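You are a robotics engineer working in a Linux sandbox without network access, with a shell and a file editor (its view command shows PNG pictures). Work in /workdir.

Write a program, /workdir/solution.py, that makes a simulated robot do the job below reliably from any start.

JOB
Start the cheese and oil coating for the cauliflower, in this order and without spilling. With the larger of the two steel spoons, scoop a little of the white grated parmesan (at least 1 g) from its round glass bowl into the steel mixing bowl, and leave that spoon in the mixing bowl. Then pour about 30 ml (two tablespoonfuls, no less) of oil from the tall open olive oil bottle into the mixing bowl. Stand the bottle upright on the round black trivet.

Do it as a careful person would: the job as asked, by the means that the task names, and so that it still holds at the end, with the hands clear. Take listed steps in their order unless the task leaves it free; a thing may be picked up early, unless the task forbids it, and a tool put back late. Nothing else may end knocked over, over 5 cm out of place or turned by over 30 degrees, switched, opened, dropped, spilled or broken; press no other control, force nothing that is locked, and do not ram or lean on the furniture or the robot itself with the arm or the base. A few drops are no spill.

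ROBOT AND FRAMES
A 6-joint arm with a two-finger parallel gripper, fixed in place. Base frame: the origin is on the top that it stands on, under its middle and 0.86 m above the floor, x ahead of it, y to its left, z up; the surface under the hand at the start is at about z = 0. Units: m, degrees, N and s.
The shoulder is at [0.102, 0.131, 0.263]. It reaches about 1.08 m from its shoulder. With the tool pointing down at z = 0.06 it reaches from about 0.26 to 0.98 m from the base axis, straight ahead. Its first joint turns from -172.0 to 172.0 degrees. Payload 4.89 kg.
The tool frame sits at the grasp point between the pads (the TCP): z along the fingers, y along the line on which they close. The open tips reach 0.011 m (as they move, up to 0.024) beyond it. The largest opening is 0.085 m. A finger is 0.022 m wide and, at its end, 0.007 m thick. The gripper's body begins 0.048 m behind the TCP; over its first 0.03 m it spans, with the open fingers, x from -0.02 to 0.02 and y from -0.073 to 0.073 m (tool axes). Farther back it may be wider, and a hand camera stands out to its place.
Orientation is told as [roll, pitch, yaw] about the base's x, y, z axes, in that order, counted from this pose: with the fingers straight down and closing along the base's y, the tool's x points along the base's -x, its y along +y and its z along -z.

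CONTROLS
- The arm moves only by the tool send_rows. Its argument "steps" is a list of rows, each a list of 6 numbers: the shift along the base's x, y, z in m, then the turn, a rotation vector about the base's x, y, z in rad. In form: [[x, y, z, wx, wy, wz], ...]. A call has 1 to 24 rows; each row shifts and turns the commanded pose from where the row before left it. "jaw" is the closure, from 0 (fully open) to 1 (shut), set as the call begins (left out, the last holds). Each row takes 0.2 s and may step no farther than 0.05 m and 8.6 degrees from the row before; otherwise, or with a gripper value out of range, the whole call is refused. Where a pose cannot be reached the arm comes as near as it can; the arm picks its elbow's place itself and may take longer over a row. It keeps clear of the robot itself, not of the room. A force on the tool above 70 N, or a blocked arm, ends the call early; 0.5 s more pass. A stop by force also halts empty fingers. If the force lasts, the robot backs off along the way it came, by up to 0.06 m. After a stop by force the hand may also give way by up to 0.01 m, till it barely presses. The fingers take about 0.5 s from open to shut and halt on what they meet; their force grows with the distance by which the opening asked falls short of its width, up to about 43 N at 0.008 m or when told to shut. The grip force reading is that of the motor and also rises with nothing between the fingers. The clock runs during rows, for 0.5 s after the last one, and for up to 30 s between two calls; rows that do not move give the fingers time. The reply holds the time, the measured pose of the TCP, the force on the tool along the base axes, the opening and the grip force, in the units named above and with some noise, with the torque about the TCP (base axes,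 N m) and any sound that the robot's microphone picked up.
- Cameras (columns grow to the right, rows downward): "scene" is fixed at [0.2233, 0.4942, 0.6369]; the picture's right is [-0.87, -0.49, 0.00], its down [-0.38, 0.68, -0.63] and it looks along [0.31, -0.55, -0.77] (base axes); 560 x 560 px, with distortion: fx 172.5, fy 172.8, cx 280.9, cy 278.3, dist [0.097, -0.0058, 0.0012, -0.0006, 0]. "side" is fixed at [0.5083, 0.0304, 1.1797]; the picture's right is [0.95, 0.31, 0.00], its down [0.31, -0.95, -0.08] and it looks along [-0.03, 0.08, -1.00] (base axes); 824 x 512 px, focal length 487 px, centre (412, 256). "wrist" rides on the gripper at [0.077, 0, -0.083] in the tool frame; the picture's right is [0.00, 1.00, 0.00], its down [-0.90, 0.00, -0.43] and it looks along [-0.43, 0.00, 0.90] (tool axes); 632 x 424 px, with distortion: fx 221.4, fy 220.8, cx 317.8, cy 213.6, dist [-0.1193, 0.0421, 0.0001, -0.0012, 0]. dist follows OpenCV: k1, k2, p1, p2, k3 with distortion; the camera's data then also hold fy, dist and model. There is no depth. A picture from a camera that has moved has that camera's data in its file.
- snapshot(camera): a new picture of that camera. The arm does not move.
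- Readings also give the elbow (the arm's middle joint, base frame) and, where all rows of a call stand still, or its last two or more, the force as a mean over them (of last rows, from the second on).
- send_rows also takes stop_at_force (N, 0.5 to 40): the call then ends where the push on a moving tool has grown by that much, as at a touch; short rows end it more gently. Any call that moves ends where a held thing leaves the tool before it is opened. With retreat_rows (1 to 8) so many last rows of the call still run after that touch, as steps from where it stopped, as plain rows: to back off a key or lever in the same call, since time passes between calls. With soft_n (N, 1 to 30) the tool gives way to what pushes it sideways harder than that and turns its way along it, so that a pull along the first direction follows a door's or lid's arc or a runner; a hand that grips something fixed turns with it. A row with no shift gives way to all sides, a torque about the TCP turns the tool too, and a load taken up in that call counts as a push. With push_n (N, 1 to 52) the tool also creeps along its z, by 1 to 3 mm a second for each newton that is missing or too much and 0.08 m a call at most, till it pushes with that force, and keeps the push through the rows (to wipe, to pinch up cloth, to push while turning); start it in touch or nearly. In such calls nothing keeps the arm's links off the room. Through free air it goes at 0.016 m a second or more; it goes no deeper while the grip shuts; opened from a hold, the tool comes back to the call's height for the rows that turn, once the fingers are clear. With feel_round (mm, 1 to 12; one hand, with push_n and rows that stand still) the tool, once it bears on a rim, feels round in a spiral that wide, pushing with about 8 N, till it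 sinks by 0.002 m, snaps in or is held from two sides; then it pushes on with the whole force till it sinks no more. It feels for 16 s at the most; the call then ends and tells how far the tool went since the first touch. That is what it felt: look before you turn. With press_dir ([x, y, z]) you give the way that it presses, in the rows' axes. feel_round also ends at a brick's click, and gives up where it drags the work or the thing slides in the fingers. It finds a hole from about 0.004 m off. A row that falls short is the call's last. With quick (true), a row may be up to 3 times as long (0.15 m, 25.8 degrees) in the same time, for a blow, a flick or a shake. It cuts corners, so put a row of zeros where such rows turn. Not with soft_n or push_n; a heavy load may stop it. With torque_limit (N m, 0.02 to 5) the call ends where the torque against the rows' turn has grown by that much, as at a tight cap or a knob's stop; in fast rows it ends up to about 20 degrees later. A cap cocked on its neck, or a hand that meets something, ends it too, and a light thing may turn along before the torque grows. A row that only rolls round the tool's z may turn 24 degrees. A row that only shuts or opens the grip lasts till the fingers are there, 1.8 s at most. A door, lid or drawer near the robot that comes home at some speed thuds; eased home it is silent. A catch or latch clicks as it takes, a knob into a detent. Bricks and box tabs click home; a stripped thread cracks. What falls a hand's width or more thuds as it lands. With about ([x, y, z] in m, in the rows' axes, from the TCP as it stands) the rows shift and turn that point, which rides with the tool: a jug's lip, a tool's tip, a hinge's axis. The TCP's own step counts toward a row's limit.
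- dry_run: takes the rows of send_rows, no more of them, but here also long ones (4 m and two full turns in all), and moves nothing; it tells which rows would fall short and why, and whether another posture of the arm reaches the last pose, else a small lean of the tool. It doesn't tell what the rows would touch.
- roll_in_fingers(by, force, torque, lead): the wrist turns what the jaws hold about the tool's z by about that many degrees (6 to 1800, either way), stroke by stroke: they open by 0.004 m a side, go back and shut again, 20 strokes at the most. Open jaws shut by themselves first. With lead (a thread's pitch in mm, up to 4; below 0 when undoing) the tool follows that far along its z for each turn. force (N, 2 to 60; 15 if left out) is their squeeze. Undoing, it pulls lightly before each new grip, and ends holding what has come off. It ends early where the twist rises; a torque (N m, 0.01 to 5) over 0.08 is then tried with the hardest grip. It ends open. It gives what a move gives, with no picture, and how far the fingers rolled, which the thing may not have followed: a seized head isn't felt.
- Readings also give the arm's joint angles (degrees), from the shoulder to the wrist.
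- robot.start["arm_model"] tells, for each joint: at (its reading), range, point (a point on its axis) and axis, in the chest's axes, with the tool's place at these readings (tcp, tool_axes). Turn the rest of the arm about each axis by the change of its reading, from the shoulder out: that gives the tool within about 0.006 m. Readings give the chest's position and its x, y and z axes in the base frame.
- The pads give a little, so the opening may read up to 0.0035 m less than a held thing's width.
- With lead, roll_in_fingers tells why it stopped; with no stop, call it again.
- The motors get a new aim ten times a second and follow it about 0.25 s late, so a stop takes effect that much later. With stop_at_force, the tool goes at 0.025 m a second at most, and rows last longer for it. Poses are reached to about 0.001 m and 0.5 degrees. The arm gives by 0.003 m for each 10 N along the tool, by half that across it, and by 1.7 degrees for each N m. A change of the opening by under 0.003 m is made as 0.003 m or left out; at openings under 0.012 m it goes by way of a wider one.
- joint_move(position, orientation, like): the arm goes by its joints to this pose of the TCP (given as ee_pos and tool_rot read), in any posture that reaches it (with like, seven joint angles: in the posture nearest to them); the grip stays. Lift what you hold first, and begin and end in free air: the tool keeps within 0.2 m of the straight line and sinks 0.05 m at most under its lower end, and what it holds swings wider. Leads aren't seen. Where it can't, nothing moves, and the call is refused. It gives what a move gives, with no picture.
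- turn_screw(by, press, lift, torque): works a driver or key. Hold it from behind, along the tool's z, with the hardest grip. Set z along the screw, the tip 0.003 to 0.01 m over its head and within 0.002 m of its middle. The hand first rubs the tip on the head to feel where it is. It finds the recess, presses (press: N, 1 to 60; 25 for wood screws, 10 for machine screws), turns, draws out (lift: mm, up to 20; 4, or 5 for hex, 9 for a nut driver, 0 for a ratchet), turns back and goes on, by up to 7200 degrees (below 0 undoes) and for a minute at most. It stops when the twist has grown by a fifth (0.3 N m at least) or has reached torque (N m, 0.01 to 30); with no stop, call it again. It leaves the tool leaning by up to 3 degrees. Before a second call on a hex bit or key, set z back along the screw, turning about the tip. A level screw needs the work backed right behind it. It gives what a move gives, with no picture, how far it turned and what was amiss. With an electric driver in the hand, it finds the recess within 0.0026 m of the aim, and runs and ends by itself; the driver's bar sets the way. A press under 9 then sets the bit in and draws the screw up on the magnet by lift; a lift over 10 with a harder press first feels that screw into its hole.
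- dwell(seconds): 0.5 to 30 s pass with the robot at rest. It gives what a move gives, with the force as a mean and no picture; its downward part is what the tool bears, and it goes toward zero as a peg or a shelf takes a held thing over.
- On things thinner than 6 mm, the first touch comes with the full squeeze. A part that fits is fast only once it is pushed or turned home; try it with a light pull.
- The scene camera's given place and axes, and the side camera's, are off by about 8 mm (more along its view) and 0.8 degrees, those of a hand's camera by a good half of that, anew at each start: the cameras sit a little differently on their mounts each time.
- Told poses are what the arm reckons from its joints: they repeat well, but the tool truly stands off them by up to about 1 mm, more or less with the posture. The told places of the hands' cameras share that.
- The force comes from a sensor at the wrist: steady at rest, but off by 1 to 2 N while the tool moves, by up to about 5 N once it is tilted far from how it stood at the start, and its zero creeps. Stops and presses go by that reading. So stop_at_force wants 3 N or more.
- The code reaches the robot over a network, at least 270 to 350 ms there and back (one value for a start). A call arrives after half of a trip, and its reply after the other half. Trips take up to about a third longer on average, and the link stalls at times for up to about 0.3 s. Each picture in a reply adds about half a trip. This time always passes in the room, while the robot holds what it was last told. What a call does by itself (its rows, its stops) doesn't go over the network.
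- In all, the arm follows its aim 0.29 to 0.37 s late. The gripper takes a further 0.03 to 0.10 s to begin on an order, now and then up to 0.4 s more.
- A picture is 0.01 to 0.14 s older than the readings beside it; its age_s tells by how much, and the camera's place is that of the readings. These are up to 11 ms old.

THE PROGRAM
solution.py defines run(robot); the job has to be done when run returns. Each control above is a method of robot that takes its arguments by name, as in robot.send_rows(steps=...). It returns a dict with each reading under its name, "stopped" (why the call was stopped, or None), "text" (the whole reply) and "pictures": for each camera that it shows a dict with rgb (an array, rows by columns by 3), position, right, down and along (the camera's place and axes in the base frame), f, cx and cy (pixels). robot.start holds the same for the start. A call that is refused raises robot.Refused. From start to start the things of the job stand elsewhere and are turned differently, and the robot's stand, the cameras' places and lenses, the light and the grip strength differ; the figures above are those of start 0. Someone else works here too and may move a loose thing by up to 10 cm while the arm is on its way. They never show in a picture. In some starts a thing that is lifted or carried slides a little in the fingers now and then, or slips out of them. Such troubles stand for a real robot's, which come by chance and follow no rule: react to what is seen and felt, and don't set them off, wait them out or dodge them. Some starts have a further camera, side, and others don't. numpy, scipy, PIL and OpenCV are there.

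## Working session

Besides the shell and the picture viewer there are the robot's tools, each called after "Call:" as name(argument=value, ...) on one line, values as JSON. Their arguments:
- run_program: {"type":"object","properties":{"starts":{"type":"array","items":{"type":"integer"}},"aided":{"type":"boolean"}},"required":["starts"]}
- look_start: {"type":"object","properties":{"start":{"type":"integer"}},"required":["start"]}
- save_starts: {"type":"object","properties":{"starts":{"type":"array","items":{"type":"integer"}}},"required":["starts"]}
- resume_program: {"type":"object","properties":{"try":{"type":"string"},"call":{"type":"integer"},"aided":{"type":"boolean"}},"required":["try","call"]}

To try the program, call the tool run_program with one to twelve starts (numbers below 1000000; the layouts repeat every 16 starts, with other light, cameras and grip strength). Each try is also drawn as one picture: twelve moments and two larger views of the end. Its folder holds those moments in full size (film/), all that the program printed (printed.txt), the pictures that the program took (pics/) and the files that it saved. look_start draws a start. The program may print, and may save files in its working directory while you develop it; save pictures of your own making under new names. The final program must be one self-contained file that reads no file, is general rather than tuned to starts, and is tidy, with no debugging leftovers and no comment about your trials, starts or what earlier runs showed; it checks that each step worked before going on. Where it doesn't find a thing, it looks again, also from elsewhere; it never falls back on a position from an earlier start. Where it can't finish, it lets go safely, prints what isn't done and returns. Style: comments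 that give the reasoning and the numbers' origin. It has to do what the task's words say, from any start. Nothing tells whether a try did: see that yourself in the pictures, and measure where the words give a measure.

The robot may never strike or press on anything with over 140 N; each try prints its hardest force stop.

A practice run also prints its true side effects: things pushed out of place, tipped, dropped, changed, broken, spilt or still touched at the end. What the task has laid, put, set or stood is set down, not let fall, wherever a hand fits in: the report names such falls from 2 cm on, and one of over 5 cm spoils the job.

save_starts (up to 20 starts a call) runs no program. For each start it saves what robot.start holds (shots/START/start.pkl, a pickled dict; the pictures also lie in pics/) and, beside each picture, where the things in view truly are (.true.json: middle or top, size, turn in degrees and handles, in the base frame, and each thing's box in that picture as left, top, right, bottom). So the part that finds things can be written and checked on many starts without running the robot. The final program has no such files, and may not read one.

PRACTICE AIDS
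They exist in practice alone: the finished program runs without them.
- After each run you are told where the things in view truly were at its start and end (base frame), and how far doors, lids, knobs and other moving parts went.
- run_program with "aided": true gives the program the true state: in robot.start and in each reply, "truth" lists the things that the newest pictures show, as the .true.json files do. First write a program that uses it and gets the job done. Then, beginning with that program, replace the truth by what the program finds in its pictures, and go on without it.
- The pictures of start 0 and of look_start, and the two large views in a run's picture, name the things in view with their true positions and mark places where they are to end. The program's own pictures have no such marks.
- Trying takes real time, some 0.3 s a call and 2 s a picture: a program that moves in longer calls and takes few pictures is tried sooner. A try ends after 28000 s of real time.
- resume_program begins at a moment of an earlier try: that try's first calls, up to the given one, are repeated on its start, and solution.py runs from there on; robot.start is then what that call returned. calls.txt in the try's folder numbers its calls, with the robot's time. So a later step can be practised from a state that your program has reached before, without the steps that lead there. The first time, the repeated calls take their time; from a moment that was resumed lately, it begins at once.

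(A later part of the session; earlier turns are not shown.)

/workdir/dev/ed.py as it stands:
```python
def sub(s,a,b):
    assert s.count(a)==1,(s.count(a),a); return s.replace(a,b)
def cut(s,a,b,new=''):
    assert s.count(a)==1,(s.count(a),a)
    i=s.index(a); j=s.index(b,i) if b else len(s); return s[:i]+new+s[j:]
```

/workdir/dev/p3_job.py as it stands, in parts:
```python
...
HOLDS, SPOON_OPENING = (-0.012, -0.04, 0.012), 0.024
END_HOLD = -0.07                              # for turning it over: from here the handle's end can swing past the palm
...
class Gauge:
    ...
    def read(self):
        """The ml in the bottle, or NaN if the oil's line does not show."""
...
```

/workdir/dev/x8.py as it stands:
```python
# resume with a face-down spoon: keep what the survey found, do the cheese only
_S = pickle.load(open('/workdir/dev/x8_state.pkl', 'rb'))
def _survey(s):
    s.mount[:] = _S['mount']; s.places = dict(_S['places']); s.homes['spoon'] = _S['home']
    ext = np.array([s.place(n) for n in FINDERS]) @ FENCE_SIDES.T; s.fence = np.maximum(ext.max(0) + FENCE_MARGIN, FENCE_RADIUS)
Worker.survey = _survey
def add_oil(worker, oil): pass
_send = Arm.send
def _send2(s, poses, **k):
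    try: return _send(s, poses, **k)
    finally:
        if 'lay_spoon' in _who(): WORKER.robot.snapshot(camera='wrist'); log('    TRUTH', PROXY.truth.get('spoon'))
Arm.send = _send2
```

```bash
cd /workdir/dev; grep -n '^def \|^class ' p1_arm.py p2_vis.py p3_job.py; cat mk.sh
```

```text
p1_arm.py:12:class Trouble(Exception):
p1_arm.py:16:class Mishap(Trouble):
p1_arm.py:20:class NoRoom(Mishap):
p1_arm.py:30:def sin(degrees):
p1_arm.py:34:def cos(degrees):
p1_arm.py:38:def wrap(degrees, period=360.0):
p1_arm.py:42:def heading(azimuth):
p1_arm.py:46:def azimuth_of(vector):
p1_arm.py:50:def flat(point):
p1_arm.py:54:def tilt_of(T):
p1_arm.py:58:def turn(axis, degrees):
p1_arm.py:62:def pose(position, axes):
p1_arm.py:68:def shifted(T, by):
p1_arm.py:72:def apply(T, points):
p1_arm.py:76:def step_between(A, B):
p1_arm.py:81:def apart(A, B):
p1_arm.py:87:def blend(A, B, share):
p1_arm.py:92:def line(A, B, count=6):
p1_arm.py:96:def fingers_down(azimuth, lean=0.0):
p1_arm.py:101:def fingers_level(azimuth, dip=0.0):
p1_arm.py:123:def joints_for(T, posture):
p1_arm.py:150:def links(q):
p1_arm.py:169:def swing(A, B, posture):
p1_arm.py:178:def hand_balls(opening):
p1_arm.py:185:def clearance(balls, posts, floor=CLUTTER):
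p1_arm.py:194:def carried(T, balls):
p1_arm.py:198:class Arm:
p2_vis.py:5:def blur(image, sigma):
p2_vis.py:9:def box(xs, ys, zs):
p2_vis.py:13:def hand_parts(opening):
p2_vis.py:24:class View:
p2_vis.py:67:def read(image, pixels):
p2_vis.py:74:def level_grid(centre, half, step):
p2_vis.py:80:def table_ties(views, centre):
p2_vis.py:115:def calibrate(views, mount):
p2_vis.py:146:def strokes(points, length):
p2_vis.py:154:def ring(radius, height):
p2_vis.py:192:def on_spoon(along):
p2_vis.py:197:def spoon_at(centre, azimuth, ahead, height, pitch):
p2_vis.py:203:def bottle_section(height, normal):
p2_vis.py:210:def bottle_hollow(height, across):
p2_vis.py:217:def bottle_outline(view, poses):
p2_vis.py:251:def edge_match(view, outline):
p2_vis.py:262:def outline_score(views, outline, enough=0.6):
p2_vis.py:274:def moves(rows, pivot=(0, 0, 0)):
p2_vis.py:282:def all_moves(x=0, y=0, z=0, azimuth=0, pitch=0, roll=0, pivot=(0, 0, 0)):
p2_vis.py:287:def placed(poses, outline):
p2_vis.py:291:def fit(score, start, slack, pivot=(0, 0, 0), rounds=9):
p2_vis.py:307:def fit_best(score, poses, slack, pivot=(0, 0, 0), rounds=9):
p2_vis.py:312:def ranked(hits):
p2_vis.py:317:def best_of(hits):
p2_vis.py:321:def from_above(views, grid, measure):
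p2_vis.py:333:def edge_direction(view, pixels):
p2_vis.py:340:def whiteness(view, pixels):
p2_vis.py:345:def stands_out(view, pixels, step):
p2_vis.py:352:def gather(image, points, step, weights=1.0):
p2_vis.py:361:def band(inner, outer):
p2_vis.py:367:def outline_map(edges, outline, step):
p2_vis.py:374:def peaks(grid, scores, count=1, spacing=0.0):
p2_vis.py:383:def search_grid(centre, half, height, margin):
p2_vis.py:388:def standing(point, azimuth=0.0):
p2_vis.py:395:def fit_rim(views, name, near, enough=0.6):
p2_vis.py:400:def find_bowl(views, centre, half):
p2_vis.py:406:def find_trivet(views, centre, half):
p2_vis.py:416:def find_parmesan(views, centre, half):
p2_vis.py:425:def find_cauliflower(views, centre, half):
p2_vis.py:433:def spoon_score(views, poses):
p2_vis.py:439:def lying_spoons(views, centre, half):
p2_vis.py:462:def fit_spoon(views, start, slack, pivot=(0, 0, 0), rounds=9):
p2_vis.py:466:def leaning_spoon(views, name, bowl):
p2_vis.py:478:def spoon_in_space(views, guess, first_view, handled):
p2_vis.py:499:def held_spoon(view, taken, last, pads):
p2_vis.py:514:def heap_on(view, spoon):
p2_vis.py:531:def dark_column(view, feet):
p2_vis.py:545:def bottle_score(views, poses):
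p2_vis.py:549:def fit_bottle(views, start, slack):
p2_vis.py:553:def find_bottle(views, centre, half):
p2_vis.py:566:def held_bottle(view, taken):
p2_vis.py:583:def contour_prints(view, poses):
p2_vis.py:593:def track_bottle(view, last, pads, prints):
p2_vis.py:617:def oil_surface(view, bottle, last=None):
p2_vis.py:643:class Oil:
p3_job.py:20:def spoon_posts(spoon):
p3_job.py:24:class Worker:
p3_job.py:253:def grams_in(heap):
p3_job.py:258:def enough_cheese(worker):
p3_job.py:263:def spoon_path(worker, bowl, keys, azimuth, veer, steepest):
p3_job.py:272:def spoon_grip(along, pitch=0.0, azimuth=0.0):
p3_job.py:277:def over_spoon(spoon):
p3_job.py:282:def search_spoon(worker, around):
p3_job.py:317:def gauge_spoon(worker):
p3_job.py:328:def check_hold(worker):
p3_job.py:335:def grasp_spoon(worker, along, pitches):
p3_job.py:369:def pick_spoon(worker):
p3_job.py:381:def lay_spoon(worker):
p3_job.py:416:def bring_over(worker, bowl, keys, veers, pitches, cost):
p3_job.py:440:def scoop(worker):
p3_job.py:462:def tip_out(worker, scooped):
p3_job.py:483:def leave_in_bowl(worker, way):
p3_job.py:495:def spoon_over(worker):
p3_job.py:504:def add_cheese(worker):
p3_job.py:541:def search_bottle(worker):
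p3_job.py:562:def measure_bottle(worker):
p3_job.py:571:def check_bottle(worker):
p3_job.py:576:def bottle_grip(short=0.0, dip=10):
p3_job.py:581:def approach(worker, option):
p3_job.py:591:def plan_grip(worker):
p3_job.py:602:def take_bottle(worker):
p3_job.py:624:def holding_bottle(worker, foot, azimuth, roll=0.0):
p3_job.py:629:def tilting(worker, way, tilts):
p3_job.py:640:def plan_pour(worker):
p3_job.py:648:def space_for_oil(worker):
p3_job.py:664:def come_to_pour(worker):
p3_job.py:675:class Gauge:
p3_job.py:700:def middle_of(readings):
p3_job.py:707:def steady(gauges, earlier=0.0):
p3_job.py:716:def pour_portion(worker, way, oil, volume, portion):
p3_job.py:729:def first_readings(worker, way, oil):
p3_job.py:746:def pour_portions(worker, way, oil):
p3_job.py:762:def pour(worker, oil):
p3_job.py:777:def set_down(worker, bottle, doubt=0.0):
p3_job.py:793:def put_back(worker):
p3_job.py:805:def back_off(worker):
p3_job.py:811:def set_on_trivet(worker):
p3_job.py:837:def add_oil(worker, oil):
p3_job.py:862:def give_up(worker):
p3_job.py:876:def run(robot):
#!/bin/bash
# ./mk.sh final | ./mk.sh [extra.py]
cd /workdir/dev
if [ "$1" = final ]; then cat p1_arm.py p2_vis.py p3_job.py > ../solution.py
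else cat p1_arm.py p2_vis.py p3_job.py > ../solution.py; sed "/^#EXTRA/r ${1:-/dev/null}" wrap.py >> ../solution.py; fi
python3 -m py_compile ../solution.py && wc -l ../solution.py
```

```bash
cd /workdir/dev; sed -n 1,540p p3_job.py
```

```text
# ---------------------------------------------------------------- moving and looking among the things

SEARCH = 0.13                                 # a thing may have been moved by 0.1 m since it was last seen
WORKSPACE = np.array([0.62, 0.0, 0.0]), 0.85  # middle and half side of a square over what the arm reaches
SIZES = {'mixing bowl': (BOWL_RADIUS, BOWL_HEIGHT), 'parmesan': (GLASS_RADIUS, GLASS_HEIGHT),
         'trivet': (TRIVET_RADIUS, TRIVET_HEIGHT), 'cauliflower': (CAULIFLOWER_RADIUS, CAULIFLOWER_HEIGHT),
         'bottle': (0.04, BOTTLE_HEIGHT), 'spoon': (SPOON_TIP[0], SPOON_TIP[2])}
ROBOT_FOOT = [(0.02, 0.0, 0.19, 0.11), (0.06, 0.0, 0.075, 0.33)]    # its plate and its column
ROOMY = 0.08                                  # a gap beyond this is worth no detour
# The wall and tall things stand 0.3 m or more behind the things of the job, and 0.65 m or more from
# the base. So the arm stays within a fence: 0.22 m round those things, and 0.6 m round the base.
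FENCE_SIDES, FENCE_MARGIN, FENCE_RADIUS = heading(np.arange(0, 360, 15)), 0.22, 0.6
DOWNWARD = [fingers_down(azimuth, lean) for azimuth in range(0, 360, 20) for lean in (-15, 0, 15)]
ATTEMPTS = 8
inverse = np.linalg.inv


def spoon_posts(spoon):
    return [(x, y, radius, z + radius) for x, y, z, radius in carried(spoon, WRAPS['spoon'])]


class Worker:
    """The arm with its camera, what it holds, where each thing was last seen, and what is left to do."""

    def __init__(self, robot):
        self.robot, self.arm = robot, Arm(robot)
        self.mount, self.places, self.overview = np.eye(4), {}, []
        self.fence = np.full(len(FENCE_SIDES), np.inf)
        self.load, self.homes = None, {}                  # the held thing, and where each thing was first taken
        self.grip = self.first_grip = np.eye(4)           # the tool's pose in its frame, now and when it was taken
        self.unladen = 0.0                                # the force sensor's reading before it was lifted
        self.cheese, self.furrows = 0.0, []               # g in the mixing bowl, and the strokes' directions
        self.todo = ['cheese into the bowl', 'spoon left in the bowl', 'oil into the bowl', 'bottle on the trivet']
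        self.look()

    def place(self, name):
        return flat(self.places[name][:3, 3])

    def held(self):
        return self.arm.tool @ inverse(self.grip)

    def done(self, step):
        self.todo = [other for other in self.todo if other != step]

    def blocking(self):
        return hand_parts(self.arm.gap) + [apply(inverse(self.grip), part) for part in HIDES.get(self.load, [])]

    def look(self):
        self.picture = self.robot.snapshot(camera='wrist')['pictures']['wrist']
        self.view = View(self.picture, self.mount, self.arm.tool, self.blocking())
        return self.view

    def view_of_load(self, **options):
        """The last picture again, without the mask over the held thing."""
        return View(self.picture, self.mount, self.view.tool, hand_parts(self.arm.gap), **options)

    def posts(self, without):
        """Upright cylinders round the robot's foot, the spoon and all that stands taller than the clutter."""
        posts = list(ROBOT_FOOT)
        for name in set(self.places) - {self.load, *without}:
            if name == 'spoon':
                posts += spoon_posts(self.places[name])
            elif SIZES[name][1] > CLUTTER:
                posts.append((*self.place(name)[:2], *SIZES[name]))
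        return posts

    def swept(self, path):
        """Balls that wrap arm, hand and load along a path; None if the joints cannot follow it."""
        balls = [hand_balls(self.arm.gap)] + ([carried(inverse(self.grip), WRAPS[self.load])] if self.load else [])
        angles = [joints_for(T, self.arm.posture) for T in path]
        if any(q is None for q in angles) or np.abs(np.diff(angles, axis=0)).max(initial=0) > 90:
            return None
        return np.vstack([np.vstack([links(q)[1], carried(T, np.vstack(balls))]) for T, q in zip(path, angles)])

    def room(self, path, without=(), floor=CLUTTER):
        """The least gap that is kept along a path; -1 if it is out of reach."""
        balls = self.swept(path)
        if balls is None:
            return -1.0
        return min(clearance(balls, self.posts(without), floor), np.min(self.fence - balls[:, :3] @ FENCE_SIDES.T - balls[:, 3:]))

    def route(self, goal, onward=()):
        """The lowest way to the goal that is as roomy as its ends, else the roomiest; None if all are tight.

        Evenly turning joints need not keep a load level, so ways that tip it by 10 degrees more are out.
        The arm must also be able to go on from there through the onward poses.
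        """
        start, routes = self.arm.aim, []
        wanted = min(self.room([start]), self.room([goal]), ROOMY) - 0.005
        for height, inward in ((0, 0), (0.2, 0), (0.28, 0), (0.36, 0), (0.44, 0), (0.3, 0.12), (0.44, 0.12)):
            if height == 0 or inward or height > min(start[2, 3], goal[2, 3]):
                up, over = (shifted(T, max(height - T[2, 3], 0) * UP - inward * flat(T[:3, 3])) for T in (start, goal))
                path = line(start, up)[1:] + swing(up, over, self.arm.posture)[1:] + line(over, goal)[1:]
                tilts = [tilt_of(T @ inverse(self.grip)) for T in path]
                gap = -1 if self.load and max(tilts) > max(tilts[0], tilts[-1]) + 10 else self.room(path)
                if gap > max(min(wanted, 0), -1):
                    routes.append((path, min(gap, max(wanted, 0))))
        return next((path for path, _ in ranked(routes)[:3] if self.arm.reaches([*path, *onward])), None)

    def travel(self, goal):
        path = self.route(goal)
        if path is None:
            raise NoRoom('there is no clear way for the arm')
        self.arm.go(path, speed=0.15 if self.load else 0.22)

    def choose(self, options, path_of, cost=lambda option: 0, **rules):
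        """The option whose path has most room, less its cost; 100 degrees of joint travel cost 0.01 m."""
        merits = []
        for option in options:
            path = path_of(option)
            gap = self.room(path, **rules)
            if gap > -0.01:                   # balls and cylinders are at least that much too big
                travel = np.abs(joints_for(path[0], self.arm.posture) - self.arm.joints).max()
                merits.append((option, min(gap, 0.035) - 1e-4 * travel - cost(option)))
        for option, _ in ranked(merits):
            path = path_of(option)
            if self.route(path[0], path):
                return option
        raise NoRoom('no pose of the arm has room for the next move')

    def survey(self):
        """Sweep the camera over the table from well above the bottle, and find the big things roughly.

        The hand stays within the fence's radius. Its height and lean alternate, for the calibration.
        """
        self.arm.go([shifted(self.arm.aim, (0.45 - self.arm.aim[2, 3]) * UP)])
        for azimuths in (np.linspace(70, -70, 6), np.linspace(-84, 84, 7)):
            self.overview = [self.look()]
            for count, azimuth in enumerate(azimuths):
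                radius, height, lean = (0.5, 0.43, 12) if count % 2 else (0.45, 0.48, 0)
                self.travel(pose(radius * heading(azimuth) + height * UP, fingers_down(azimuth, lean)))
                self.overview.append(self.look())
            calibrate(self.overview, self.mount)
            for name in [name for name in FINDERS if name not in self.places]:
                found, score = FINDERS[name][0](self.overview, *WORKSPACE)
                if score > FINDERS[name][1]:
                    self.places[name] = found
            if len(self.places) == len(FINDERS):
                break
        else:
            raise Trouble('not found: ' + ', '.join(set(FINDERS) - set(self.places)))
        extents = np.array([self.place(name) for name in FINDERS]) @ FENCE_SIDES.T
        self.fence = np.maximum(extents.max(0) + FENCE_MARGIN, FENCE_RADIUS)
        self.mind_cauliflower()

    def mind_cauliflower(self):
        """It is the one tall thing that lies near enough to the parmesan for the hand to meet it.

        The survey's pictures fill in what the last one cuts off.
        """
        found, score = find_cauliflower([*self.overview, self.view], self.place('parmesan'), 0.3)
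        if score > 0.5:
            self.places['cauliflower'] = found

    def look_at(self, centre, radius, attitudes, near, tried=(), heights=(0.2, 0.26, 0.32), aside=0.0):
        """Take a picture from a new pose in which a round patch shows past hand and load.

        Of such poses, views from right above (or aside from there by a given step) count, and
        nearness to the pose that the work will start from.
        """
        patch = centre + np.vstack([size * heading(np.arange(0, 360, 24)) for size in (radius / 2, radius, radius + 0.04)])
        ticks = np.linspace(-0.3, 0.3, 11)
        eyes = box(ticks, ticks, heights)
        stands = np.array([pose(centre + aside + eye - axes @ CAMERA, axes) for axes in attitudes for eye in eyes])
        in_tool = np.einsum('nji,nmj->nmi', stands[:, :3, :3], patch - stands[:, None, :3, 3])
        free = self.view.free_of([apply(self.view.tool, part) for part in self.blocking()])
        shown = read(free, self.view.pixels(apply(self.view.tool, in_tool))).mean(1)
        sharpness = np.tile(eyes[:, 2] / (eyes * eyes).sum(1), len(attitudes))      # 5 at best
        aligned = np.einsum('nij,ij->n', stands[:, :3, :3], near[:3, :3])           # 3 when alike, -1 when opposed
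        merit = shown + 0.04 * sharpness + 0.03 * aligned - 0.5 * np.linalg.norm(stands[:, :3, 3] - near[:3, 3], axis=1)
        for T in stands[np.argsort(-merit)[:len(stands) // 3]]:
            eye = apply(T, CAMERA)
            if all(np.linalg.norm(eye - view.told[:3, 3]) > 0.1 for view in tried) and self.room([T]) > 0.025:
                with suppress(NoRoom):
                    self.travel(T)
                    return self.look()
        raise NoRoom('there is no place to look from')

    def locate(self, name, near, attitudes=None):
        """Find a thing again close up, right before it is worked on. One that has moved gets a second look.

        Unless attitudes are given, the hand only turns about the upright, which keeps its load level.
        """
        (finder, least), (radius, height), tried = FINDERS[name], SIZES[name], []
        attitudes = attitudes or [turn(UP, by) @ near[:3, :3] for by in range(-60, 61, 15)]
        for _ in range(5):
            view = self.look_at(self.place(name) + height * UP, radius + 0.03 * len(tried), attitudes, near, tried)
            found, score = finder([view], self.place(name), SEARCH + 0.04 * len(tried))
            if score < least:
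                tried.append(view)
                continue
            moved = np.linalg.norm(flat(found[:3, 3]) - self.place(name))
            self.places[name] = found
            if moved < 0.03:
                return
        raise Trouble(f'the {name} was not found')

    def still_there(self, name):
        """Whether the last picture shows the thing's rim, or an arc of it, where it was. It refines the place."""
        found, score = fit_rim([self.view], name, self.place(name), enough=0.15)
        if score > RIM_SHOWS:
            self.places[name] = found
        return score > RIM_SHOWS

    def take(self, name, grip, least, most):
        """Shut the fingers and check by their opening that the thing is between them."""
        self.arm.grip(0)
        if not least < self.arm.gap < most:
            raise Mishap(f'the fingers shut to {1000 * self.arm.gap:.0f} mm, which is not the {name}')
        self.load, self.grip, self.first_grip, self.arm.holding = name, grip, grip, self.arm.gap
        self.unladen = self.arm.borne
        self.homes.setdefault(name, self.held())

    def let_go(self, opening):
        self.places[self.load], self.load, self.arm.holding = self.held(), None, 0.0
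        self.arm.grip(opening)

    def still_holds(self):
        """After a mishap: give the fingers time to shut again, then tell by their opening."""
        self.arm.holding = 0.0
        self.arm.rest(1.0)
        if self.load and self.arm.gap < EMPTY:
            self.places[self.load], self.load = standing(self.held()[:3, 3], azimuth_of(self.held()[:3, 0])), None
        self.arm.holding = self.arm.gap if self.load else 0.0
        return bool(self.load)


# ---------------------------------------------------------------- the cheese

# The spoon balances about 0.01 m ahead of its middle. The pads take the handle just behind the
# middle, where it is 8 mm wide and arches 10 mm over the table, their tips 1.5 mm over the table.
# The other two holds only serve to fetch it from where a dish is in the fingers' way.
HOLDS, SPOON_OPENING = (-0.012, -0.04, 0.012), 0.024
END_HOLD = -0.07                              # for turning it over: from here the handle's end can swing past the palm
LIFT = BOWL_HEIGHT + 0.01                     # the hand comes from and returns to that far over its grip
SPOON_GRIP = pose(HOLDS[0] * X + 0.0023 * UP - TIP_REACH * fingers_down(180, -4)[:, 2], fingers_down(180, -4))
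FINGER_TIPS = box((-0.011, 0.011), np.array([-1, 1]) * (SPOON_OPENING / 2 + 0.007), (TIP_REACH,))
# The tip's paths: m ahead of the bowl's middle, m over the table, and the spoon's pitch in degrees.
# Scooping enters steeply to clear the rim, sweeps just over the glass floor and levels up the far wall.
DIVE = [(0.02, 0.1, 0), (0.0, 0.08, 30), (-0.015, 0.06, 55), (-0.015, 0.035, 55)]
SCOOP = [DIVE[-1], (-0.012, 0.01, 55), (-0.002, 0.005, 45), (0.012, 0.005, 37), (0.024, 0.0075, 32), (0.032, 0.014, 27),
         (0.037, 0.024, 22), (0.041, 0.037, 13), (0.04, 0.056, 0), (0.03, 0.07, -8), DIVE[0]]
# Grated cheese clings to a steep spoon, so it is tipped to 80 degrees if there is room, with the tip under the rim.
# Drawing the tip back keeps the camera, which then hangs low, off the far rim.
DUMP = [(0.025, 0.125, 0), (0.02, 0.1, 0), (0.015, 0.07, 25), (-0.012, 0.06, 60), (-0.033, 0.064, 80)]
# It is let go with its tip on the floor and its handle as near the rim as the fingers allow.
LEAVE = [(0.0, 0.03, 55), (0.008, 0.009, 50)]
WORTH_CARRYING = 0.4                          # g: highlights on the bare spoon can read as 0.3


def grams_in(heap):
    """A heap gets higher as it widens. One that covers half the spoon, 900 mm², is about 2.8 g."""
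    return 2.8 * (heap / 900e-6) ** 1.5


def enough_cheese(worker):
    """1 g is asked for, and the truth may be as little as 0.6 of the estimate. With no stroke left, a smaller margin does."""
    return worker.cheese >= (1.8 if len(worker.furrows) < ATTEMPTS else 1.4)


def spoon_path(worker, bowl, keys, azimuth, veer, steepest):
    """The tool's poses for the spoon along the azimuth, while its tip runs across the bowl veered from that."""
    keys = np.array(keys)
    marks = np.arange(3 * len(keys) - 2) / 3
    rows = np.column_stack([np.interp(marks, np.arange(len(keys)), column) for column in keys.T])
    return [spoon_at(worker.place(bowl) + ahead * heading(azimuth + veer), azimuth, 0, height, pitch) @ worker.grip
            for ahead, height, pitch in rows if pitch <= steepest]


def spoon_grip(along, pitch=0.0, azimuth=0.0):
    """The tool's pose on the spoon with the pads at that place, leaning toward the tip by the pitch."""
    return all_moves(azimuth=azimuth, pitch=pitch, pivot=on_spoon(along))[0] @ shifted(SPOON_GRIP, (along - HOLDS[0]) * X)


def over_spoon(spoon):
    """The tool's pose 0.1 m over its grip on a spoon that lies level at that pose's place."""
    return shifted(standing(spoon[:3, 3], azimuth_of(spoon[:3, 0])) @ SPOON_GRIP, 0.1 * UP)


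def search_spoon(worker, around):
    """Find the large spoon round a place or further out. Returns the bowl that it leans in, or None.

    It is too thin to be told from other utensils in the survey's far views alone. All views together
    make up for what the fingers hide, but only the newest one is sure to show where it is now.
    """
    tried, surveyed = [], [] if 'spoon' in worker.places else worker.overview
    for spot in 2 * [around, around, *(around + 0.25 * heading(np.arange(0, 360, 60)))]:
        worker.places.pop('spoon', None)
        try:
            view = worker.look_at(spot, 0.18, DOWNWARD, pose(spot + 0.25 * UP, worker.arm.aim[:3, :3]), tried, (0.32, 0.38))
            tried.append(view)
            hits = lying_spoons([view], spot, 0.25)[:2] + lying_spoons(surveyed + tried, spot, 0.25)[:1]
            guesses = [(None, *hit) for hit in hits if hit[1] > 0.4]
            for bowl in LEANING:
                if np.linalg.norm(worker.place(bowl) - spot) < 0.2:
                    guess, score = leaning_spoon([view], bowl, worker.place(bowl))
                    if score > 0.7 * LEANS:
                        guesses.append((bowl, guess, 2 * score))
            for bowl, guess, _ in ranked(guesses):
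                views = []
                for side in (1, -1):          # from 20 or 30 degrees to both sides, which gives its height and roll
                    aside = side * (0.12 if len(tried) % 2 else 0.075) * flat(guess[:3, 1])
                    views.append(worker.look_at(guess[:3, 3], SPOON_TIP[0], DOWNWARD, shifted(over_spoon(guess), aside),
                                                views, aside=aside))
                spoon, score = (leaning_spoon(views, bowl, worker.place(bowl)) if bowl
                                else spoon_in_space(views, guess, view, 'spoon' in worker.homes))
                if score > (LEANS if bowl else LIES):
                    worker.places['spoon'] = spoon
                    return bowl
        except NoRoom:
            continue
    raise Trouble('the large spoon was not found')


def gauge_spoon(worker):
    """Measure in the last picture how the spoon sits in the pads, and return the grams on it."""
    view = worker.view_of_load(softness=1.2)  # so near, its edge is broad and mottled
    spoon, score = held_spoon(view, view.tool @ inverse(worker.first_grip), view.tool @ inverse(worker.grip),
                              on_spoon(worker.first_grip[0, 3]))
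    if score < HELD:
        raise Mishap('the spoon is not seen in the fingers')
    worker.grip = inverse(spoon) @ view.tool
    return grams_in(heap_on(view, spoon))


def check_hold(worker):
    """To scoop, the tip must be known to a few millimetres and the fingers must clear the glass."""
    distance, angle = apart(worker.grip, SPOON_GRIP)
    if distance > 0.018 or angle > 14:
        raise Mishap('the spoon sits badly in the fingers')


def grasp_spoon(worker, along, pitches):
    """Go down to the handle at that place and take it. Tells whether the fingers got there.

    A spoon that lies face down is reckoned with as if it lay face up in the same place.
    """
    arm, spoon, pads = worker.arm, worker.places['spoon'], on_spoon(along)
    righted = inverse(FACE_DOWN) if spoon[2, 2] < 0 else np.eye(4)
    # The pads only straighten a handle that is rolled a few degrees against them, so they roll with it;
    # but not all the way, which keeps the lower finger tip down by the handle.
    roll = Rotation.from_matrix((spoon @ righted)[:3, :3]).as_euler('ZYX', degrees=True)[2]
    askew = righted @ all_moves(roll=-0.15 * roll, pivot=pads)[0]

    def descent(option):
        """A twist, which the closing fingers undo, bridges the gap in the last joint's range; a pitch adds reach."""
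        grasp = all_moves(azimuth=option[0], pivot=apply(spoon, pads))[0] @ spoon @ askew @ spoon_grip(along, option[1])
        grasp = shifted(grasp, max(0.0015 - apply(grasp, FINGER_TIPS)[:, 2].min(), 0) * UP)
        return line(shifted(grasp, LIFT * UP), grasp)

    option = worker.choose(list(product(range(-18, 19, 6), pitches)), descent, lambda option: np.abs(option).sum() / 100,
                           without=['spoon', 'mixing bowl'], floor=-1)
    worker.travel(descent(option)[0])
    if (spoon @ righted)[2, 3] < 0.01:        # in a bowl, too little of it shows for this check
        spoon, score = fit_spoon([worker.look()], spoon, [0.001, 0.001, 0, 0.7, 0, 0])
        if score < 0.8 * LIES:
            raise Mishap('the spoon is no longer where it lay')
    path, grip = descent(option), spoon_grip(along, option[1])
    arm.follow(path, speed=0.025, stop_at_force=5)
    if arm.tool[2, 3] > path[-1][2, 3] + 0.004:
        arm.go(path[:1], speed=0.08)
        return False
    worker.take('spoon', shifted(grip, (arm.tool - spoon @ askew @ grip)[2, 3] * UP), 0.004, 0.014)
    return True


def pick_spoon(worker):
    face_down = worker.places['spoon'][2, 2] < 0
    holds = [(END_HOLD, (-25,))] * face_down + [(along, (0, 9, -9, 22, -22)) for along in HOLDS]
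    if not any(grasp_spoon(worker, *hold) for hold in holds):
        raise Mishap('the fingers do not get down to the spoon')
    worker.arm.go([shifted(worker.arm.aim, LIFT * UP)], speed=0.08)
    if face_down:
        raise Mishap('the spoon is face down')
    worker.look()
    gauge_spoon(worker)


def lay_spoon(worker):
    """Lay the spoon where it first lay, or end for end there; twisted or nearer only as far as the arm needs.

    It may hang straight down, so it travels that far over the bowls; then the pads swing down round its tip.
    One that is held by its end is face down. The hand first pitches it 10 degrees past the upright,
    and comes upright itself during the swing, so that the table turns the spoon over between the pads.
    """
    arm, first = worker.arm, worker.homes['spoon']
    over = apply(worker.first_grip, TIP_REACH * UP)[0] < (END_HOLD + HOLDS[1]) / 2
    along = END_HOLD if over else HOLDS[0]
    reach = SPOON_TIP[0] - along
    height = BOWL_HEIGHT + reach + TIP_REACH + 0.02

    def swinging(option):
        end, twist, nearer = option
        home = standing(first[:3, 3] - nearer * heading(azimuth_of(first[:3, 3])), azimuth_of(first[:3, 0]) + end + twist)
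        path = [home @ shifted(spoon_grip(along, over * min(angle, 75), over * 180),
                               reach * ((1 - cos(angle)) * X + sin(angle) * UP) + 0.002 * UP) for angle in range(90, -1, -10)]
        return [shifted(path[0], (height - path[0][2, 3]) * UP), *path]

    for inward in np.arange(0, 0.2, 0.02):    # at the edge of its reach the arm can only rise by drawing in
        raised = shifted(arm.aim, max(height - arm.aim[2, 3], 0) * UP - inward * flat(arm.aim[:3, 3]))
        if joints_for(raised, arm.posture) is not None:
            break
    arm.follow([raised], speed=0.08)
    path = swinging(worker.choose(list(product((0, 180), range(-18, 19, 6), (0, 0.03, 0.06, 0.1))), swinging,
                                  lambda option: np.abs(option) @ [0.0003, 0.01, 4], without=['mixing bowl'], floor=-1))
    worker.travel(path[0])
    arm.go(path[:2], speed=0.08)
    arm.holding = 0.0
    arm.follow(path[1:], stop_at_force=10)
    worker.grip = spoon_grip(along, 0, over * 180)
    worker.let_go(SPOON_OPENING)


def bring_over(worker, bowl, keys, veers, pitches, cost):
    """Carry the spoon to the start of a path in a bowl.

    Returns the way through it (azimuth, veer and steepest pitch) and the grams on the spoon.
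    """
    def plan():
        return worker.choose(list(product(range(0, 360, 10), veers, pitches)), lambda way: spoon_path(worker, bowl, keys, *way),
                             lambda way: cost(*way), without=[bowl], floor=-1)

    for _ in range(3):
        worker.locate(bowl, spoon_path(worker, bowl, keys, *plan())[0])
        grams = gauge_spoon(worker)
        if bowl == 'parmesan':
            check_hold(worker)
            worker.mind_cauliflower()
        way = plan()
        worker.travel(spoon_path(worker, bowl, keys, *way)[0])
        worker.look()
        grams = min(gauge_spoon(worker), grams)           # highlights can only add to a reading
        if worker.still_there(bowl):
            return way, grams
    raise Trouble(f'the {bowl} does not show under the spoon')


def scoop(worker):
    """Scoop till there is enough on the spoon to carry over, and return its grams."""
    def in_furrow(azimuth, veer, _):
        """The cheese does not run back, so a stroke must end 60 degrees beside the earlier ones."""
        return 1e-4 * abs(veer) + sum(0.04 * max(1 - abs(wrap(azimuth + veer - old)) / 60, 0) for old in worker.furrows)

    arm = worker.arm
    while len(worker.furrows) < ATTEMPTS:
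        check_hold(worker)
        way, _ = bring_over(worker, 'parmesan', DIVE + SCOOP, (0, -35, 35) if worker.furrows else (0,), (90,), in_furrow)
        check_hold(worker)
        worker.furrows.append(way[0] + way[1])
        dive, stroke = (spoon_path(worker, 'parmesan', keys, *way) for keys in (DIVE, SCOOP))
        if not (arm.follow(dive, speed=0.1) and arm.follow(stroke, speed=0.045, spin=16)):
            arm.retrace(dive + stroke)        # the arm got no farther; the next stroke runs another way
        worker.look()
        grams = gauge_spoon(worker)
        if grams >= WORTH_CARRYING or enough_cheese(worker):
            return grams
    raise Trouble('too little cheese stays on the spoon')


def tip_out(worker, scooped):
    """Tip the spoon over in the mixing bowl and count what has come off. Returns the way that it took."""
    def in_the_way(azimuth, _, steepest):
        """The handle will stand out over the rim, so it should be 0.05 m clear of the work with the bottle."""
        spoon = spoon_at(worker.place('mixing bowl'), azimuth, *LEANING['mixing bowl'])
        return 0.5 * max(0.05 - clearance(later, spoon_posts(spoon), floor=-1), 0) - steepest / 500

    arm, later = worker.arm, space_for_oil(worker)
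    way, grams = bring_over(worker, 'mixing bowl', DUMP + LEAVE, (0,), (80, 68, 60), in_the_way)
    path, grams = spoon_path(worker, 'mixing bowl', DUMP, *way), min(grams, scooped)
    arm.go(path[:7], speed=0.08, spin=25)
    worker.cheese += grams                    # it is under the rim now, and stays there if the spoon falls
    arm.follow(path[7:], speed=0.08, spin=25)
    worker.look()
    if gauge_spoon(worker) > 0.25:
        arm.send([shifted(arm.aim, by * UP) for by in (0.02, 0) * 4])
        worker.look()
        worker.cheese -= min(gauge_spoon(worker), grams)
    return way


def leave_in_bowl(worker, way):
    arm = worker.arm
    arm.go(spoon_path(worker, 'mixing bowl', LEAVE, *way), speed=0.04, spin=20)
    worker.let_go(SPOON_OPENING)
    arm.go([shifted(arm.aim, 0.02 * UP - 0.06 * arm.aim[:3, 2])], speed=0.08)
    worker.locate('mixing bowl', arm.aim, DOWNWARD)
    spoon, score = leaning_spoon([worker.view], 'mixing bowl', worker.place('mixing bowl'))
    if score < LEANS:
        raise Mishap('the spoon is not seen in the mixing bowl')
    worker.places['spoon'] = spoon


def spoon_over(worker):
    """Go to and fro with the held spoon till enough cheese is in the mixing bowl, and leave it there."""
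    while True:
        way = tip_out(worker, 0.0 if enough_cheese(worker) else scoop(worker))
        if enough_cheese(worker):
            return leave_in_bowl(worker, way)
        worker.arm.retrace(spoon_path(worker, 'mixing bowl', DUMP, *way))


def add_cheese(worker):
    # Utensils are laid out where the work is, so the search begins amid bowl, trivet and bottle.
    arm, around = worker.arm, np.mean([worker.place(name) for name in ('mixing bowl', 'trivet', 'bottle')], 0)
    for _ in range(2 * ATTEMPTS):
        try:
            if worker.load:                   # it sits badly: lay it down, to take it anew
                lay_spoon(worker)
            arm.grip(SPOON_OPENING)
            if 'spoon' in worker.places:
                around = worker.place('spoon')
                arm.go([shifted(arm.aim, max(0.16 - arm.aim[2, 3], 0.02) * UP)], speed=0.08)
            if search_spoon(worker, around) != 'mixing bowl' or not enough_cheese(worker):
                pick_spoon(worker)
                spoon_over(worker)
            return worker.done('spoon left in the bowl')
        except Mishap as mishap:
            print('Trying again:', mishap)
            worker.still_holds()
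        finally:
            if enough_cheese(worker):
                worker.done('cheese into the bowl')
    raise Trouble('the spoon keeps getting away')


# ---------------------------------------------------------------- the oil

# The pads take the bottle at its middle of mass, so that it does not twist in them; they can bear
# it 20 mm off. With the fingers dipped, the wrist clears the mixing bowl.
GRIP_HEIGHT, SLIDE = 0.12, 0.02
BODY_GAP = 0.055, 0.066                       # the opening round its 60 mm, with the give of the pads
FOOT_HEIGHT = 0.135                           # while pouring: the lower knuckle then clears the clutter
EARLIEST_ONSET = 82                           # the tilt at which oil that reaches the shoulder begins to run
# The oil lies flat, and can be gauged, up to 7 degrees short of where it begins to run.
GAUGED_AT = np.array([-10, -9, -8])
WANTED, LEAST = 37.0, 34.0                    # ml: 30, and a margin of twice the gauge's error of up to 2 ml
```

Call:
resume_program(try="031_start384", call=168, aided=true)

```text
start 384: the program crashed; ended at 317 s after 12 calls; force stops 0; side effects: none; picture: runs/032_start384/film.png
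truly, at the start (base frame, m): spoon middle [0.63, -0.067, 0.009], turned -167.0 degrees; parmesan bowl middle [0.193, 0.34, 0.022], turned 0.0 degrees; small mixing bowl middle [0.411, -0.087, 0.039], turned -88.0 degrees; olive oil bottle middle [0.868, -0.128, 0.144], turned -15.0 degrees; trivet middle [0.65, 0.171, 0.009], turned -89.0 degrees; lid middle [0.86, -0.05, 0.01], turned 0.0 degrees
truly, at the end (base frame, m): spoon middle [0.707, 0.062, 0.01], turned -144.0 degrees; parmesan bowl middle [0.193, 0.34, 0.022], turned 0.0 degrees; small mixing bowl middle [0.411, -0.087, 0.039], turned -88.0 degrees; olive oil bottle middle [0.868, -0.128, 0.144], turned -15.0 degrees; trivet middle [0.65, 0.172, 0.009], turned -89.0 degrees; garlic dish middle [0.587, 0.326, 0.012], turned -3.0 degrees; teaspoon middle [0.83, 0.131, 0.007], turned -2.0 degrees; seasoning dish middle [0.468, 0.132, 0.012], turned -1.0 degrees; glass oil cup middle [0.451, 0.328, 0.022], turned 0.0 degrees; whisk middle [0.965, 0.23, 0.023], turned 92.0 degrees; lid middle [0.86, -0.05, 0.01], turned 0.0 degrees; pepper dish middle [0.348, 0.138, 0.012], turned 0.0 degrees; pastry brush middle [1.035, 0.22, 0.006], turned 88.0 degrees; butter pat middle [0.335, 0.332, 0.016]; butter bowl middle [0.319, 0.33, 0.021], turned 0.0 degrees; butter pat middle [0.307, 0.319, 0.011]
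Traceback (most recent call last):
  File "solution.py", line 1953, in run
    try: _run(PROXY)
         ~~~~^^^^^^^
  File "solution.py", line 1846, in run
    add_cheese(worker)
    ~~~~~~~~~~^^^^^^^^
  File "solution.py", line 1482, in add_cheese
    pick_spoon(worker)
    ~~~~~~~~~~^^^^^^^^
  File "solution.py", line 1337, in pick_spoon
    holds = [(END_HOLD, (-25,))] * face_down + [(along, (0, 9, -9, 22, -22)) for along in HOLDS]
            ~~~~~~~~~~~~~~~~~~~~~^~~~~~~~~~~
TypeError: can't multiply sequence by non-int of type 'numpy.bool'
```

```bash
cd /workdir/dev; PYTHONPATH=. python3 - <<'E'
from ed import *
s=open('p3_job.py').read()
s=sub(s,"""    holds = [(END_HOLD, (-25,))] * face_down + [(along, (0, 9, -9, 22, -22)) for along in HOLDS]
""","""    holds = [(END_HOLD, (-25,))] if face_down else []
    holds += [(along, (0, 9, -9, 22, -22)) for along in HOLDS]
""")
open('p3_job.py','w').write(s)
E
./mk.sh x8.py; cat wrap.py
```

```text
1956 ../solution.py


# ---- DEV WRAPPER
import builtins, pickle, sys as _sys, time as _time, warnings, traceback as _tb
warnings.filterwarnings('ignore')
np.set_printoptions(precision=4, suppress=True, linewidth=200)
_L = open('log.txt', 'w'); _T0 = _time.time()
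def log(*a): builtins.print(*a, file=_L, flush=True)
def print(*a): log('PRINT', *a); builtins.print(*a)
def _who():
    f = _sys._getframe(2); names = []
    while f: names.append(f.f_code.co_name); f = f.f_back
    return [n for n in names if n not in ('g', 'look', 'send', 'follow', 'go', 'w', 'look_at', '_run_code', 'rest', 'measure_bottle', 'run', '<module>')][:2]
_NAMES = {'mixing bowl': 'small mixing bowl', 'parmesan': 'parmesan bowl', 'trivet': 'trivet', 'bottle': 'olive oil bottle', 'spoon': 'spoon', 'cauliflower': 'cauliflower'}
class _Proxy:
    def __init__(s, r): s._r = r; s.start = r.start; s.Refused = r.Refused; s.n = 0; s.last = r.start; s.truth = {}; s._t(r.start); pickle.dump(dict(r.start, last={a: b for a, b in r.start.items() if a not in ('pictures', 'truth')}), open('v000_start.pkl', 'wb'))
    def _t(s, rep):
        for t in rep.get('truth', []):
            o = s.truth.get(t['name'])
            if o and t['name'] in ('small mixing bowl', 'parmesan bowl', 'trivet', 'cauliflower') and np.linalg.norm(np.subtract(o['centre'], t['centre'])) > 0.002: log('   !!MOVED', t['name'], o['centre'], t['centre'])
            s.truth[t['name']] = t
    def __getattr__(s, name):
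        f = getattr(s._r, name)
        def g(**k):
            s.n += 1; who = _who()
            try: rep = f(**k)
            except s._r.Refused as e:
                log('#%d %s REFUSED %s' % (s.n, name, e)); raise
            s._t(rep)
            if name == 'snapshot':
                d = dict(rep); d['last'] = {a: b for a, b in s.last.items() if a not in ('pictures', 'truth')}
                d['state'] = dict(mount=WORKER.mount.copy(), load=WORKER.load, grip=WORKER.grip.copy(), places=dict(WORKER.places))
                pickle.dump(d, open('v%03d_%s.pkl' % (s.n, '-'.join(who)), 'wb')); log('#%d snap %s' % (s.n, who))
            elif name == 'dry_run':
                if 'would fall short' in rep: log('#%d DRY %s %s' % (s.n, who, rep['text'][:200].replace('\n', ' ')))
            elif 'ee_pos' in rep:
                s.last = rep
                log('#%d %s %s%s t=%.1f real=%d p=%s q=%s F=%s gap=%s %s %s' % (s.n, who[0], name[:5], len(k['steps']) if 'steps' in k else '', rep['time'], _time.time() - _T0, rep['ee_pos'], [int(x) for x in rep['joint angles']], rep.get('mean force', rep['force']), rep['finger_gap'], rep['stopped'] or '', rep.get('sound', '')))
            return rep
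        return g
def _vs(name, T):
    t = PROXY.truth.get(_NAMES[name])
    if not t: return str(T[:3, 3])
    c = apply(T, np.array([0, 0, t['size'][2] / 2]))
    e = Rotation.from_matrix(T[:3, :3]).as_euler('ZYX', degrees=True)
    return '%s err=%s yaw %.0f/%s pitch,roll %.0f,%.0f/%s' % (np.round(T[:3, 3], 3), np.round(1000 * (c - t['centre'])).astype(int), e[0], t.get('yaw'), e[1], e[2], t.get('tilt'))
_depth = [0]
def _spy(f, name, label):
    def w(*a, **k):
        t = _time.process_time(); _depth[0] += 1
        try: r = f(*a, **k)
        finally: _depth[0] -= 1
        if _depth[0] == 0:
            if name is None: log('   ', label, np.round(r, 4))
            else:
                for T, sc in (r[:2] if isinstance(r, list) else [r]): log('   ', label, '%.2f' % sc, _vs(a[1] if name == 'RIM' else name, T), 'cpu %.1f' % (_time.process_time() - t))
        return r
    return w
for _n in list(FINDERS): FINDERS[_n] = (_spy(FINDERS[_n][0], _n, 'find ' + _n), FINDERS[_n][1])
for _f, _n in (('fit_spoon', 'spoon'), ('fit_bottle', 'bottle'), ('find_bottle', 'bottle'), ('lying_spoons', 'spoon'), ('leaning_spoon', 'spoon'), ('find_cauliflower', 'cauliflower'), ('oil_surface', None), ('held_bottle', 'bottle'), ('track_bottle', 'bottle'), ('heap_on', None), ('calibrate', None), ('held_spoon', 'spoon'), ('spoon_in_space', 'spoon'), ('fit_rim', 'RIM')):
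    if _f in globals(): globals()[_f] = _spy(globals()[_f], _n, _f)
_init, _choose = Worker.__init__, Worker.choose
def _init2(s, robot):
    global WORKER
    WORKER = s; _init(s, robot)
def _choose2(s, options, path_of, *a, **r):
    o = _choose(s, options, path_of, *a, **r); log('    choose', o, 'room %.3f' % s.room(path_of(o), **{k: v for k, v in r.items() if k != 'cost'})); return o
Worker.__init__, Worker.choose = _init2, _choose2
_gread, _mend, _gspoon, _tip = Gauge.read, Oil.mend, gauge_spoon, tip_out
def _gread2(s):
    v = _gread(s); log('    VOLUME %.1f tilt %.2f grip %s' % (v, tilt_of(s.worker.held()), np.round(s.worker.grip[:3, 3] * 1000, 1))); return v
def _mend2(s, m, e, t):
    _mend(s, m, e, t); log('    PORTION measured %.1f expected %.1f poured %.1f clinging %.1f' % (m, e, s.poured, s.clinging))
def gauge_spoon(w):
    g = _gspoon(w); d, a = apart(w.grip, SPOON_GRIP); log('    GRAMS %.2f off %.1f mm %.1f deg' % (g, 1000 * d, a)); return g
def tip_out(w, g):
    a = _tip(w, g); log('    CHEESE %.2f' % w.cheese); return a
Oil.mend, Gauge.read = _mend2, _gread2
import os as _os
START = int(_os.getcwd().split('start')[-1].split('/')[0] or 0) if 'start' in _os.getcwd() else 0
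#EXTRA
_run = run
def run(robot):
    global PROXY
    PROXY = _Proxy(robot)
    try: _run(PROXY)
    except Exception: log(_tb.format_exc()); raise
    log('mount', WORKER.mount[:3, 3] * 1000)
```

Call:
resume_program(try="031_start384", call=168, aided=true)

```text
start 384: the program ran to its end; ended at 549 s after 134 calls; force stops 0; side effects: none; picture: runs/033_start384/film.png
truly, at the start (base frame, m): spoon middle [0.63, -0.067, 0.009], turned -167.0 degrees; parmesan bowl middle [0.193, 0.34, 0.022], turned 0.0 degrees; small mixing bowl middle [0.411, -0.087, 0.039], turned -88.0 degrees; olive oil bottle middle [0.868, -0.128, 0.144], turned -15.0 degrees; trivet middle [0.65, 0.171, 0.009], turned -89.0 degrees; lid middle [0.86, -0.05, 0.01], turned 0.0 degrees
truly, at the end (base frame, m): spoon middle [0.43, -0.128, 0.058], turned 104.0 degrees; parmesan bowl middle [0.193, 0.34, 0.022], turned 0.0 degrees; small mixing bowl middle [0.411, -0.087, 0.039], turned -88.0 degrees; olive oil bottle middle [0.868, -0.128, 0.144], turned -15.0 degrees; trivet middle [0.65, 0.172, 0.009], turned -89.0 degrees; seasoning dish middle [0.468, 0.132, 0.012], turned -1.0 degrees; pepper dish middle [0.348, 0.138, 0.012], turned 0.0 degrees; salt dish middle [0.24, 0.14, 0.012], turned -1.0 degrees
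Trying again: the fingers shut to 3 mm, which is not the spoon
Trying again: the spoon sits badly in the fingers
Done, with about 2.7 g of cheese and 0 ml of oil as the camera gauges them.
```

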